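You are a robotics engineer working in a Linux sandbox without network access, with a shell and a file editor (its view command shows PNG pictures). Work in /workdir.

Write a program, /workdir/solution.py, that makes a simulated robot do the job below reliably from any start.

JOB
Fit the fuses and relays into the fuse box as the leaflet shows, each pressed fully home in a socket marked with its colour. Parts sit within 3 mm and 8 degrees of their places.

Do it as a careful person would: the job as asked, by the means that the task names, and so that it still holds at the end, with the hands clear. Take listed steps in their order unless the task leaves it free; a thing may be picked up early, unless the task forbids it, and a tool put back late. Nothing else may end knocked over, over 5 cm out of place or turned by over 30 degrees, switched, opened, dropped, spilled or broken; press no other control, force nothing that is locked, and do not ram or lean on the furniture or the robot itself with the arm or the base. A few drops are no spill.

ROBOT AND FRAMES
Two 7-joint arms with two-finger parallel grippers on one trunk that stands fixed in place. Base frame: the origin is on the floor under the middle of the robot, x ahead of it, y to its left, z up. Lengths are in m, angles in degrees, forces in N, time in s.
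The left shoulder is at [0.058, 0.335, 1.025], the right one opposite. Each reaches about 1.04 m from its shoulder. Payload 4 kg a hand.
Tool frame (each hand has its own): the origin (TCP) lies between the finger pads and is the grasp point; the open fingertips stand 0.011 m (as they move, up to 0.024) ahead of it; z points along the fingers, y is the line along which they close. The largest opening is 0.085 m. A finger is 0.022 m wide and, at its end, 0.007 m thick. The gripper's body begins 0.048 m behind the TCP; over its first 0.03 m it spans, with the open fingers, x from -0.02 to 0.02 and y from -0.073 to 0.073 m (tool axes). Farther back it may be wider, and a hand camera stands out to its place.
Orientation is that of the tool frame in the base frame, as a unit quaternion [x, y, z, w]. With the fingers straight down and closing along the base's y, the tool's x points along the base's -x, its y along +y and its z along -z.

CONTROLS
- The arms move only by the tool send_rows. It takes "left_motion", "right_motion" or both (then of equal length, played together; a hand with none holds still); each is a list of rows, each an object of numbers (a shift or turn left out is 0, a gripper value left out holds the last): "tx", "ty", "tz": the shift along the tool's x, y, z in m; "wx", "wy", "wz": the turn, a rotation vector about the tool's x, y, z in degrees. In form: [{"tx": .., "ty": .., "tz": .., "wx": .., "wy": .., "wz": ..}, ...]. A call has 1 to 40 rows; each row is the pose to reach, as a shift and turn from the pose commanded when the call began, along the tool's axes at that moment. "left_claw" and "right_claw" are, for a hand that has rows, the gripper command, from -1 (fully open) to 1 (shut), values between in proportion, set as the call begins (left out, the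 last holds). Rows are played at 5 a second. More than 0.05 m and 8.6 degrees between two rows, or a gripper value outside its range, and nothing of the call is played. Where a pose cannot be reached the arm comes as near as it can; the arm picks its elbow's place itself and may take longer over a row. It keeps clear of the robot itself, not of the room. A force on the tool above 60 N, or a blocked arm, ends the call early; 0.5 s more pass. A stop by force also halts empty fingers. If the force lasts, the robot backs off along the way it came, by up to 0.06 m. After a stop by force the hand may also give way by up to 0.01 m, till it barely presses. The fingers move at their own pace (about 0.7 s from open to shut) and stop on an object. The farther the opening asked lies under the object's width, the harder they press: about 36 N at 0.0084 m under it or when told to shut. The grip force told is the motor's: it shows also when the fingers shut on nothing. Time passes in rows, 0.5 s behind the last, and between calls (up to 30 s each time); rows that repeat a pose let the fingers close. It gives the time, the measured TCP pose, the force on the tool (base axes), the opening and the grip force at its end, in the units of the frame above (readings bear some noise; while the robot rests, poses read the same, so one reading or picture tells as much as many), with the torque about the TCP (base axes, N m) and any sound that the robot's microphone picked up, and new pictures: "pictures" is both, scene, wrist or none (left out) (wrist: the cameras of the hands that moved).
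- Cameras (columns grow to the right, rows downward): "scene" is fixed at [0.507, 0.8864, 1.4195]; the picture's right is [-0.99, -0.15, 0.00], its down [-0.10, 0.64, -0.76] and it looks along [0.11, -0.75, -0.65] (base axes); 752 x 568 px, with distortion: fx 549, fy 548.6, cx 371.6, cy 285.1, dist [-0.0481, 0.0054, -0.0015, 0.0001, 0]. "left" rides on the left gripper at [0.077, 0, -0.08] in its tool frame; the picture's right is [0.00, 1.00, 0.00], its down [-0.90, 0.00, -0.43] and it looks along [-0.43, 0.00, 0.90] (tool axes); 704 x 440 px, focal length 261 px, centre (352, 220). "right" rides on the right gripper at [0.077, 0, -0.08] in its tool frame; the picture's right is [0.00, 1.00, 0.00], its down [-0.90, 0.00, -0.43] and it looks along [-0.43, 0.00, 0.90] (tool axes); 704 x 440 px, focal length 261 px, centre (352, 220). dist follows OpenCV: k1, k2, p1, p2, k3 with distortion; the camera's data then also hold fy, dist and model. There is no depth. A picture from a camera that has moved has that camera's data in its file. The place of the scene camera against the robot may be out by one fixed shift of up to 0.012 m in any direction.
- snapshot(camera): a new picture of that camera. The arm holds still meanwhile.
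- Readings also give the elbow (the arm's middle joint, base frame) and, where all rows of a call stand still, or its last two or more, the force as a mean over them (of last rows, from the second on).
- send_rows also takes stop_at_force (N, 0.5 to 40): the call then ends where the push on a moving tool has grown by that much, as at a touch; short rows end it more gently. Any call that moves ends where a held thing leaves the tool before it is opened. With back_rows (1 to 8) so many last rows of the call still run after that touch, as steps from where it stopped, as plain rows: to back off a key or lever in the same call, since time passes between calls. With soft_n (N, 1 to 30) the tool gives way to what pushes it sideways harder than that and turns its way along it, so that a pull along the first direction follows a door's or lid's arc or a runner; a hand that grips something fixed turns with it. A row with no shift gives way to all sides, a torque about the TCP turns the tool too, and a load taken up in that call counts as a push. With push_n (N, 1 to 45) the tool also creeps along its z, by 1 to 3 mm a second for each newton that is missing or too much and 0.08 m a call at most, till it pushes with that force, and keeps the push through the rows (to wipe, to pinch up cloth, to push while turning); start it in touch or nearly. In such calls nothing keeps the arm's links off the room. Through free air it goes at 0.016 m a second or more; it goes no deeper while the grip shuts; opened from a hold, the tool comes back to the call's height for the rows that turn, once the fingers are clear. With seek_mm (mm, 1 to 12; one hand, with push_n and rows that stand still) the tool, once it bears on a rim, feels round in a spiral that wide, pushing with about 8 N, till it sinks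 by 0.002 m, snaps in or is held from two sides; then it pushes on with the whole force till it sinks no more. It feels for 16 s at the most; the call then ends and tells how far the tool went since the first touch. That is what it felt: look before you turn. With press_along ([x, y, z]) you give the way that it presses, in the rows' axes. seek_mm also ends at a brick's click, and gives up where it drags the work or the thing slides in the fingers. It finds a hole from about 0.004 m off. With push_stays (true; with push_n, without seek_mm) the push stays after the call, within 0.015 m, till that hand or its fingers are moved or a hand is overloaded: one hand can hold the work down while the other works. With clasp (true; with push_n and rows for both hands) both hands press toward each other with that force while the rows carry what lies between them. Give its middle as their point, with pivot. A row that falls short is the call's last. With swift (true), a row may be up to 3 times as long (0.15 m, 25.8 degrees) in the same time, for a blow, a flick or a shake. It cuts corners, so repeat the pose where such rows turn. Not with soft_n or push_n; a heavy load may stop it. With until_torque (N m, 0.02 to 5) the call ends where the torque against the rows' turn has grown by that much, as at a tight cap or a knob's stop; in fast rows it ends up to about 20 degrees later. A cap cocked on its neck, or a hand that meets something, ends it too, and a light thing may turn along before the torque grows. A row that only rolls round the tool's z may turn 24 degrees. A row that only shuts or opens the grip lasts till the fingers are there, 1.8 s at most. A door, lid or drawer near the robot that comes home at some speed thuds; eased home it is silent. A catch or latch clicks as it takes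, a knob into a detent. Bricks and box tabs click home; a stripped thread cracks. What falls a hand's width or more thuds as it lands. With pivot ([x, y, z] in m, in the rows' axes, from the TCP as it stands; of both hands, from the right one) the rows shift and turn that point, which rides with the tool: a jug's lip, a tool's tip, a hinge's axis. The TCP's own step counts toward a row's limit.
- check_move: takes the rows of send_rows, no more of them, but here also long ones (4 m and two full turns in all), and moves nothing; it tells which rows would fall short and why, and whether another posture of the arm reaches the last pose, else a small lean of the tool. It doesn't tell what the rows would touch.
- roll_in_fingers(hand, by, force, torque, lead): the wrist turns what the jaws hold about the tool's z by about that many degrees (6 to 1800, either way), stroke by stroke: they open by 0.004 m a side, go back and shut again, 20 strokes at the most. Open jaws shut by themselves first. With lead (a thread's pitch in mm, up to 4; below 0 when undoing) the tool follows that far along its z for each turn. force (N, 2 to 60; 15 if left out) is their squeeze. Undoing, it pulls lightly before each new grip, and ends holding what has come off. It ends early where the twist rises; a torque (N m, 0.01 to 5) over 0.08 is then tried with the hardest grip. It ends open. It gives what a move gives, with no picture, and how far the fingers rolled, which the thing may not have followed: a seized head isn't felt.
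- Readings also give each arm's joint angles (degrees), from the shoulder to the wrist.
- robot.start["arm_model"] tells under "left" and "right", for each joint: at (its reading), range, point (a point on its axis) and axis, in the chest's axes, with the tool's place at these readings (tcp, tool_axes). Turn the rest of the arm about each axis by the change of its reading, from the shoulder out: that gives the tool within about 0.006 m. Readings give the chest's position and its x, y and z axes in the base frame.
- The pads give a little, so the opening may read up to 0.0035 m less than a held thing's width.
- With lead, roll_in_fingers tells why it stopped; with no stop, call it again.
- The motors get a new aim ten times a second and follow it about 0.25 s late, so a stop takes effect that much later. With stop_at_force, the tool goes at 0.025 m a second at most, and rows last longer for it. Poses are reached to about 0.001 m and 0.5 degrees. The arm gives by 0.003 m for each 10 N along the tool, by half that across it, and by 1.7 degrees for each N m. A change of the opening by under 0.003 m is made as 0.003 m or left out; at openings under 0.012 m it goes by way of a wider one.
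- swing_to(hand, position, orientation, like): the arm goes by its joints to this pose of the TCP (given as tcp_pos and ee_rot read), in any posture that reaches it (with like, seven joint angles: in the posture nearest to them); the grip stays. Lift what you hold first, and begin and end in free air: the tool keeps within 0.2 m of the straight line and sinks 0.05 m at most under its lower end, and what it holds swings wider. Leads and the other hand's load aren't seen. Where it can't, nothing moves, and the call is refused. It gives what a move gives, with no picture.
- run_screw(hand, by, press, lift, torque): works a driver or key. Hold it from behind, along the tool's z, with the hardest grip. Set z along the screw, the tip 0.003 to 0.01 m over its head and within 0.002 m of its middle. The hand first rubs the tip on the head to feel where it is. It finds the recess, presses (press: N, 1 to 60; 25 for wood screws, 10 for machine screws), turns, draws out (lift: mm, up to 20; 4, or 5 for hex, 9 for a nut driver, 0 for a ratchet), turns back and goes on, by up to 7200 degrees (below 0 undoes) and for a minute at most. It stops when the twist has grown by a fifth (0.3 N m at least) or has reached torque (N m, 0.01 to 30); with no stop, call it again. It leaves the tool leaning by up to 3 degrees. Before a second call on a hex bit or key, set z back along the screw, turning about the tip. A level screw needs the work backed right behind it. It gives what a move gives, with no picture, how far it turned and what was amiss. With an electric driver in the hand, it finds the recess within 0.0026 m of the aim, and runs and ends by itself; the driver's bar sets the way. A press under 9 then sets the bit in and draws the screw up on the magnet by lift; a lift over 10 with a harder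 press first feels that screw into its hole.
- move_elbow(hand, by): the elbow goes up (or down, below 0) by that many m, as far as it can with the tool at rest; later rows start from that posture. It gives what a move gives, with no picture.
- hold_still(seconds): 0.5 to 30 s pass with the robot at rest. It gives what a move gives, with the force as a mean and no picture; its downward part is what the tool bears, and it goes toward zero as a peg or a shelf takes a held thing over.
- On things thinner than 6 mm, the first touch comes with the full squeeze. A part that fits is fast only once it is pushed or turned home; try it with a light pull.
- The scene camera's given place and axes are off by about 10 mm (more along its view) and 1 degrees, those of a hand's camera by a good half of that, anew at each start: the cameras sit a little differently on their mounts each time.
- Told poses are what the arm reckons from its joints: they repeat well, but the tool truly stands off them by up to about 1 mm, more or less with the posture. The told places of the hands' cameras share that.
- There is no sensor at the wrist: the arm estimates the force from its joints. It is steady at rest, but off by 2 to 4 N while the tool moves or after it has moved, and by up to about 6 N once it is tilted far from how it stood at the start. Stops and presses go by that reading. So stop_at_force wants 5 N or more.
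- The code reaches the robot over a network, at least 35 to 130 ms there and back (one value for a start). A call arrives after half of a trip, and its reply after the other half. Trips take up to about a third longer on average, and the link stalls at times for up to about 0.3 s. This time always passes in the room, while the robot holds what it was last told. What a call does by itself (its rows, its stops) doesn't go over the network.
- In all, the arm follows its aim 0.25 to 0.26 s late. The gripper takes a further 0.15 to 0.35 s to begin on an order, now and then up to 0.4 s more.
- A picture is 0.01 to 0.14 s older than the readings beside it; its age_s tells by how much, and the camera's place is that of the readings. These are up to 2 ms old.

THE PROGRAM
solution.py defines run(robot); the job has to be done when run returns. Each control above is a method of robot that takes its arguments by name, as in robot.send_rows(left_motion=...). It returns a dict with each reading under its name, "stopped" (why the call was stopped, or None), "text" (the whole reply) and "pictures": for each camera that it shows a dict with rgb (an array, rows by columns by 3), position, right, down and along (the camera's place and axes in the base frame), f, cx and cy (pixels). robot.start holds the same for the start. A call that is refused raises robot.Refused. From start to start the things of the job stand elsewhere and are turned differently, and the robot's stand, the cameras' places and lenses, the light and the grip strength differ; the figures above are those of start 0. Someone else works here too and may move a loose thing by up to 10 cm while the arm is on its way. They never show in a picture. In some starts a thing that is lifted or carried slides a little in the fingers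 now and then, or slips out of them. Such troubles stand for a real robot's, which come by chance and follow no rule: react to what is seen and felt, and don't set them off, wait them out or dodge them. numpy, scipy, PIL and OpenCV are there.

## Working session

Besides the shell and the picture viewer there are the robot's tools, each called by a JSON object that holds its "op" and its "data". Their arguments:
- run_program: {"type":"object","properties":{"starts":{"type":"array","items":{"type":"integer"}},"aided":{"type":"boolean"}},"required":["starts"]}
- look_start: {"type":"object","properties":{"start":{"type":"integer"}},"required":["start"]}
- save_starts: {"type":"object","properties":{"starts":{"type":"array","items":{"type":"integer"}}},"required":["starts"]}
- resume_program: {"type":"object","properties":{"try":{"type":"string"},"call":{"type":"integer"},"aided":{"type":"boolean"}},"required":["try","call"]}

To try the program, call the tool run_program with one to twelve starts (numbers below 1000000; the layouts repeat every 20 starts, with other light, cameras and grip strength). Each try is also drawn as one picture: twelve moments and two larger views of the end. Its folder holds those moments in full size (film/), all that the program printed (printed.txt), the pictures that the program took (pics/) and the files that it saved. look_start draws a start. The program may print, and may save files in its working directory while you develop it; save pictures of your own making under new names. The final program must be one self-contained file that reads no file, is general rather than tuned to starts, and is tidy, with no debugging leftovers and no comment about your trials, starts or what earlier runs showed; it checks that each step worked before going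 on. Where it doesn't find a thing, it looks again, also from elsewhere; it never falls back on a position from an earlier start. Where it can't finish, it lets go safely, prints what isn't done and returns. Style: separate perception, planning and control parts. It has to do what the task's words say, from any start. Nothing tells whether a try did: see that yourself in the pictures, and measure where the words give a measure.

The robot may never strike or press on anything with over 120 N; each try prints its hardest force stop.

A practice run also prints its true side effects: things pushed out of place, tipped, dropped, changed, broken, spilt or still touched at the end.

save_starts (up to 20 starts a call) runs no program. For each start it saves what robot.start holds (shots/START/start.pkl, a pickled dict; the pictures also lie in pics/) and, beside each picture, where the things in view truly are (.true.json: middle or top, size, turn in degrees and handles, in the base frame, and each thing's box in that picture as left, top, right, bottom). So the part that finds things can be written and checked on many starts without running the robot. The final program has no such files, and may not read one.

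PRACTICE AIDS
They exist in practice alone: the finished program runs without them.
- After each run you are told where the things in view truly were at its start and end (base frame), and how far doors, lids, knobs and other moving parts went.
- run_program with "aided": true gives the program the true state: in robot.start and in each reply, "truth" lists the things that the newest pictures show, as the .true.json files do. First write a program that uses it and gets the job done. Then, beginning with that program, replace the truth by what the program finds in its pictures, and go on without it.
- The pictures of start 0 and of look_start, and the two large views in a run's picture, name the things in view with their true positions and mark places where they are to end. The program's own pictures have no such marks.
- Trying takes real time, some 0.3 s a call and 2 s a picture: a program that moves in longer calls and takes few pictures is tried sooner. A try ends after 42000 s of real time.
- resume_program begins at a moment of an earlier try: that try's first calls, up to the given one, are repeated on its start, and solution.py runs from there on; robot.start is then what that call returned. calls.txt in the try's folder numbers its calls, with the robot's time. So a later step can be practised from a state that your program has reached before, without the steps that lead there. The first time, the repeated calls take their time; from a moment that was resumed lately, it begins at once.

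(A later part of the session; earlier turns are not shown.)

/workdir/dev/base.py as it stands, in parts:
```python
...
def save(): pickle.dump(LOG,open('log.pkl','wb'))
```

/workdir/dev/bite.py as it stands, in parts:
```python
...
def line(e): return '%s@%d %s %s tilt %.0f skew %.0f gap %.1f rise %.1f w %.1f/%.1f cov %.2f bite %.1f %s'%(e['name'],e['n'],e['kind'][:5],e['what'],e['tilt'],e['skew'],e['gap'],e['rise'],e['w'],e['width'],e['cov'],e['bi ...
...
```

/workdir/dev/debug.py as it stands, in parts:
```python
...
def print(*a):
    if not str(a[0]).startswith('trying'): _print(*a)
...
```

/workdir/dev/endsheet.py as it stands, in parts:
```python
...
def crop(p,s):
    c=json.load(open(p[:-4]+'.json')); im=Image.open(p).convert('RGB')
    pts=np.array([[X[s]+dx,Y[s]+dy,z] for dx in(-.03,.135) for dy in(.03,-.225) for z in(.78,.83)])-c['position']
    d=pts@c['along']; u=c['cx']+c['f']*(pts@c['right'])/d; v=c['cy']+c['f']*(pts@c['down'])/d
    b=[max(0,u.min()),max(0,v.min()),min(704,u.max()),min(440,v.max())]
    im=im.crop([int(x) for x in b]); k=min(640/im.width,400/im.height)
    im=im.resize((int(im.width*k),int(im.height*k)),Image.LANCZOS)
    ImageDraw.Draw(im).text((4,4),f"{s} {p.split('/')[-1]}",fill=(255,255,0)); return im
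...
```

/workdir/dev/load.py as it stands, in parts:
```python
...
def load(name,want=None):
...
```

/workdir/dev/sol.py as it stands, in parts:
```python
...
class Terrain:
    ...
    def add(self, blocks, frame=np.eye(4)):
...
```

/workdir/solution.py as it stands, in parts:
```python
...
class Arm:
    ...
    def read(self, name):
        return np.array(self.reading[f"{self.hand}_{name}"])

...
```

View /workdir/dev/end037_a.png

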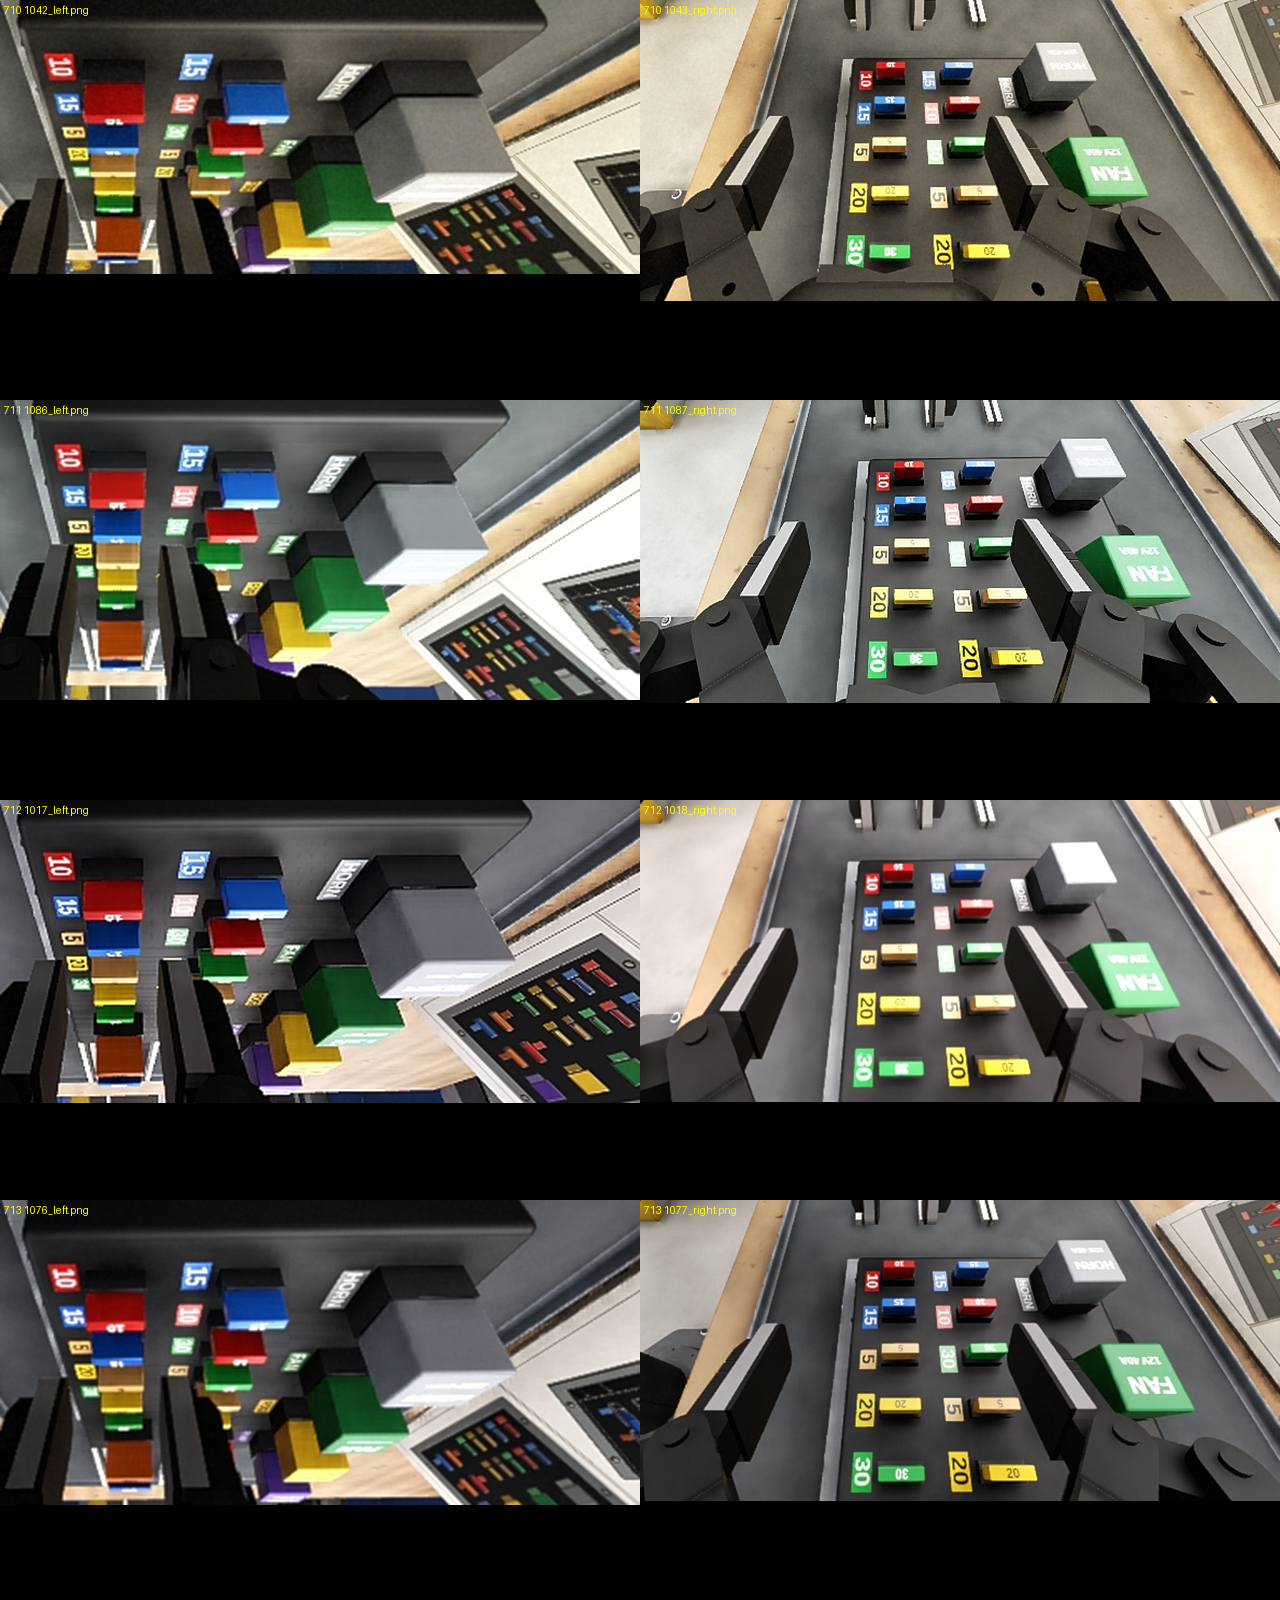

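View /workdir/dev/end037_b.png

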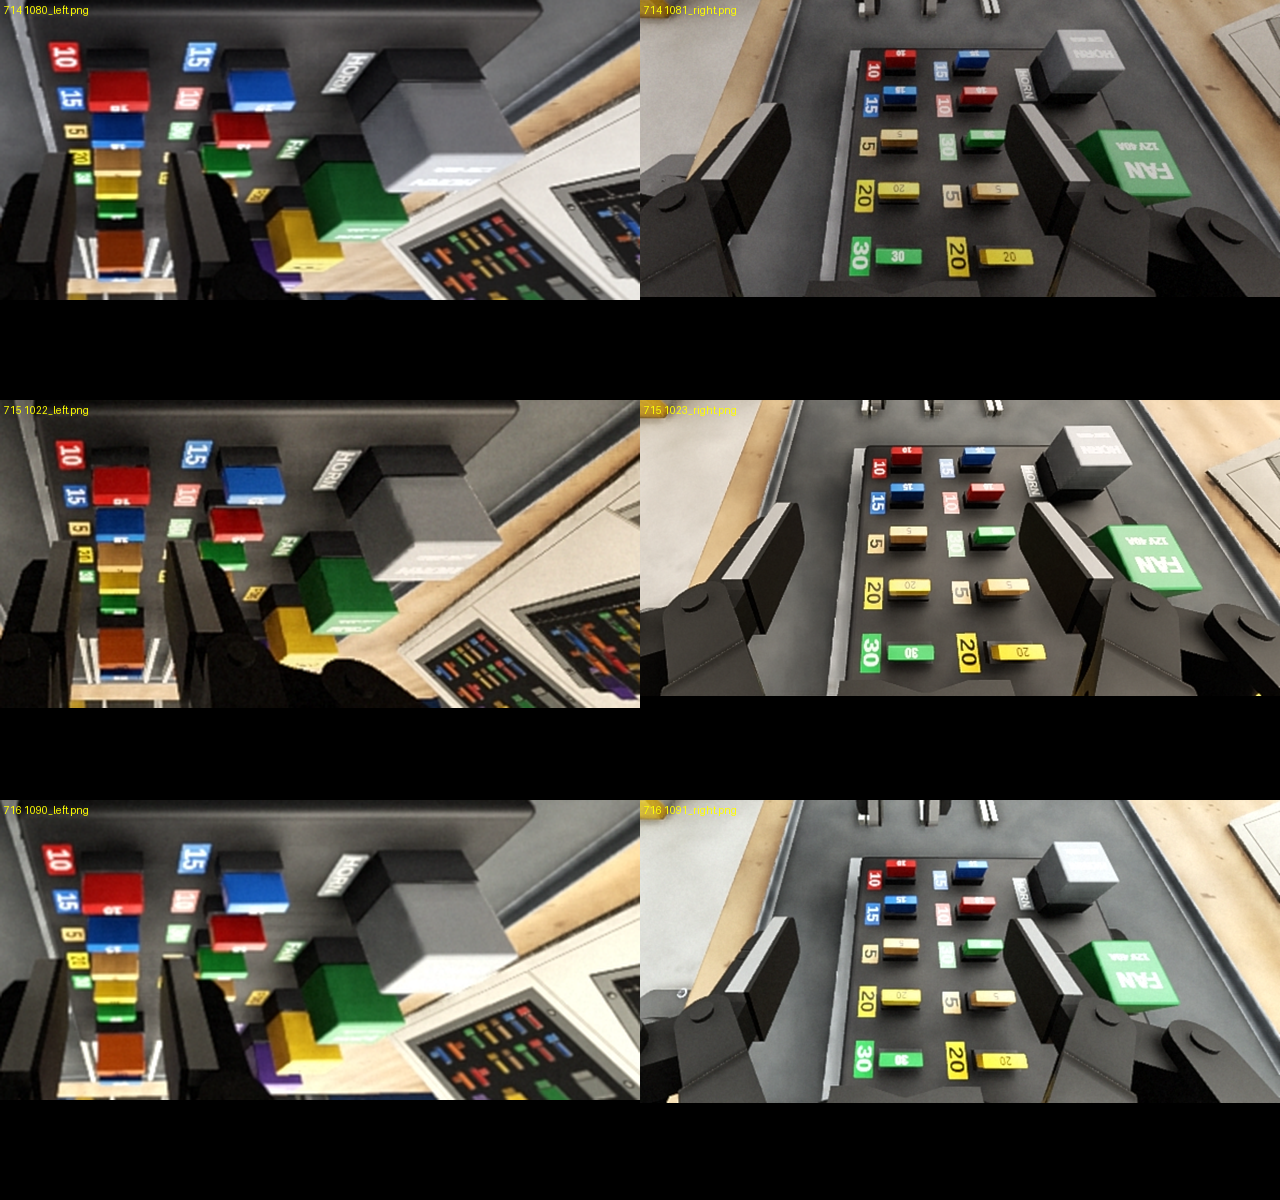

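```bash
cd /workdir && export OMP_NUM_THREADS=1 OPENBLAS_NUM_THREADS=1 && cat > dev/endsheet2.py <<'EOF'
"""latest picture of each try that shows the fog and pump relays and the large fuses, with seated outlines"""
import glob, json, itertools
import numpy as np
from PIL import Image, ImageDraw
Y={710:.16,711:.21,712:.21,713:-.04,714:.06,715:.21,716:.16,717:.16,718:.11,719:.06}   # horn relay y
X={s:.742 for s in Y}; X[711]=.792
def things(s):
    x,y=X[s],Y[s]
    T=[((x,y-.06*k,.8043),(.0138,.0138,.01315)) for k in (1,2,3)]
    T+=[((x-dx,y-dy,.8015),(.0142,.0045,.0107)) for dx in(.052,.102) for dy in(.146,.176)]
    return T
def proj(c,p):
    p=np.array(p)-c['position']; d=p@c['along']
    return np.stack([c['cx']+c['f']*(p@c['right'])/d,c['cy']+c['f']*(p@c['down'])/d],-1),d
def pick(s):
    P=sorted(glob.glob(f'runs/037_start{s}/pics/*.png'),key=lambda p:-int(p.split('/')[-1].split('_')[0]))
    tops=np.array([np.add(m,[0,0,h[2]]) for m,h in things(s)[1:]])
    best=None
    for r,p in enumerate(P[:int(len(P)*.45)]):
        if 'scene' in p: continue
        c=json.load(open(p[:-4]+'.json')); uv,d=proj(c,tops)
        if (d<.04).any() or d.max()>.3 or (uv<12).any() or (uv>[692,428]).any(): continue
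        im=np.asarray(Image.open(p).convert('RGB')).astype(float)
        px=np.array([im[int(v)-2:int(v)+3,int(u)-2:int(u)+3].reshape(-1,3).mean(0) for u,v in uv])
        ok=((px.max(1)-px.min(1)>22)&(px.max(1)>90)).sum()
        score=ok*100-d.mean()*300-r*.05
        if best is None or score>best[0]: best=(score,p,c,ok)
    return best
tiles=[]
for s in Y:
    _,p,c,ok=pick(s); im=Image.open(p).convert('RGB')
    C=[np.array([np.add(m,np.multiply(h,[a,b,1])) for a,b in((1,1),(1,-1),(-1,-1),(-1,1))]) for m,h in things(s)]
    uv=np.concatenate([proj(c,q)[0] for q in C[1:]]); lo=np.maximum(uv.min(0)-35,0).astype(int); hi=np.minimum(uv.max(0)+35,[704,440]).astype(int)
    im=im.crop([*lo,*hi]); k=min(500/im.width,380/im.height); im=im.resize((int(im.width*k),int(im.height*k)),Image.LANCZOS); D=ImageDraw.Draw(im)
    for q in C:
        w=(proj(c,q)[0]+.5-lo)*k; D.line([tuple(x) for x in [*w,w[0]]],fill=(0,255,255),width=1)
    D.text((4,4),f"{s} {p.split('/')[-1]}",fill=(255,255,0)); tiles.append(im); print(s,p,ok)
sheet=Image.new('RGB',(1500,380*4))
for i,t in enumerate(tiles): sheet.paste(t,(500*(i%3),380*(i//3)))
sheet.save('dev/end037_d.png')
EOF
python3 dev/endsheet2.py
```

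```text
710 runs/037_start710/pics/523_right.png 6
711 runs/037_start711/pics/688_left.png 6
712 runs/037_start712/pics/935_left.png 6
713 runs/037_start713/pics/637_right.png 6
714 runs/037_start714/pics/864_left.png 4
715 runs/037_start715/pics/784_right.png 5
716 runs/037_start716/pics/982_right.png 6
717 runs/037_start717/pics/1068_left.png 6
718 runs/037_start718/pics/601_right.png 6
719 runs/037_start719/pics/846_right.png 5
```

View /workdir/dev/end037_d.png

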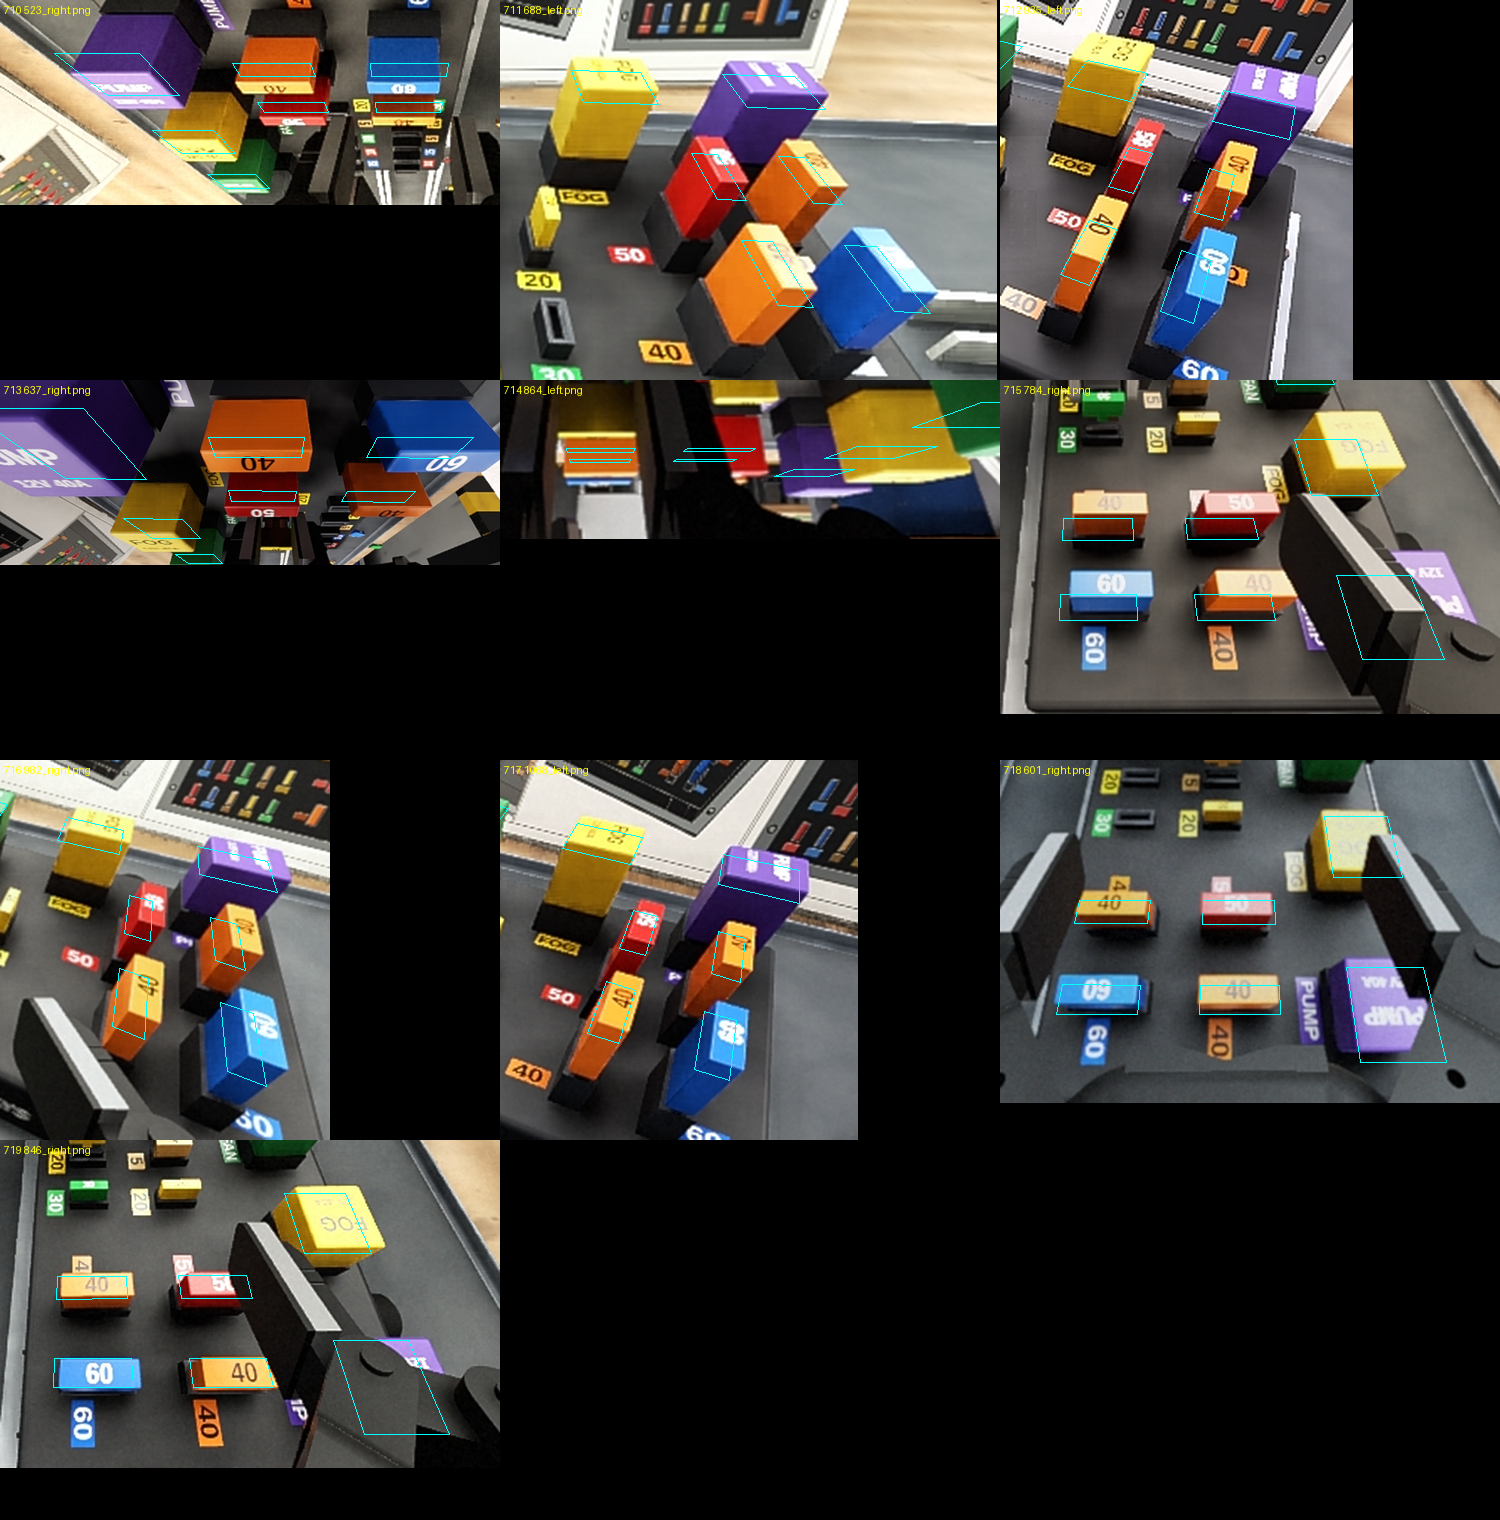

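```bash
cd /workdir && cmp solution.py runs/037_start719/solution.py && echo "same file as tried"; grep -n -i -E "open\(|pickle|imread|imwrite|\.save|truth|dbg|debug|trial|start [0-9]|run [0-9]|TODO" solution.py; python3 -c "import ast;ast.parse(open('solution.py').read());print('parses')"
```

```text
same file as tried
parses
```

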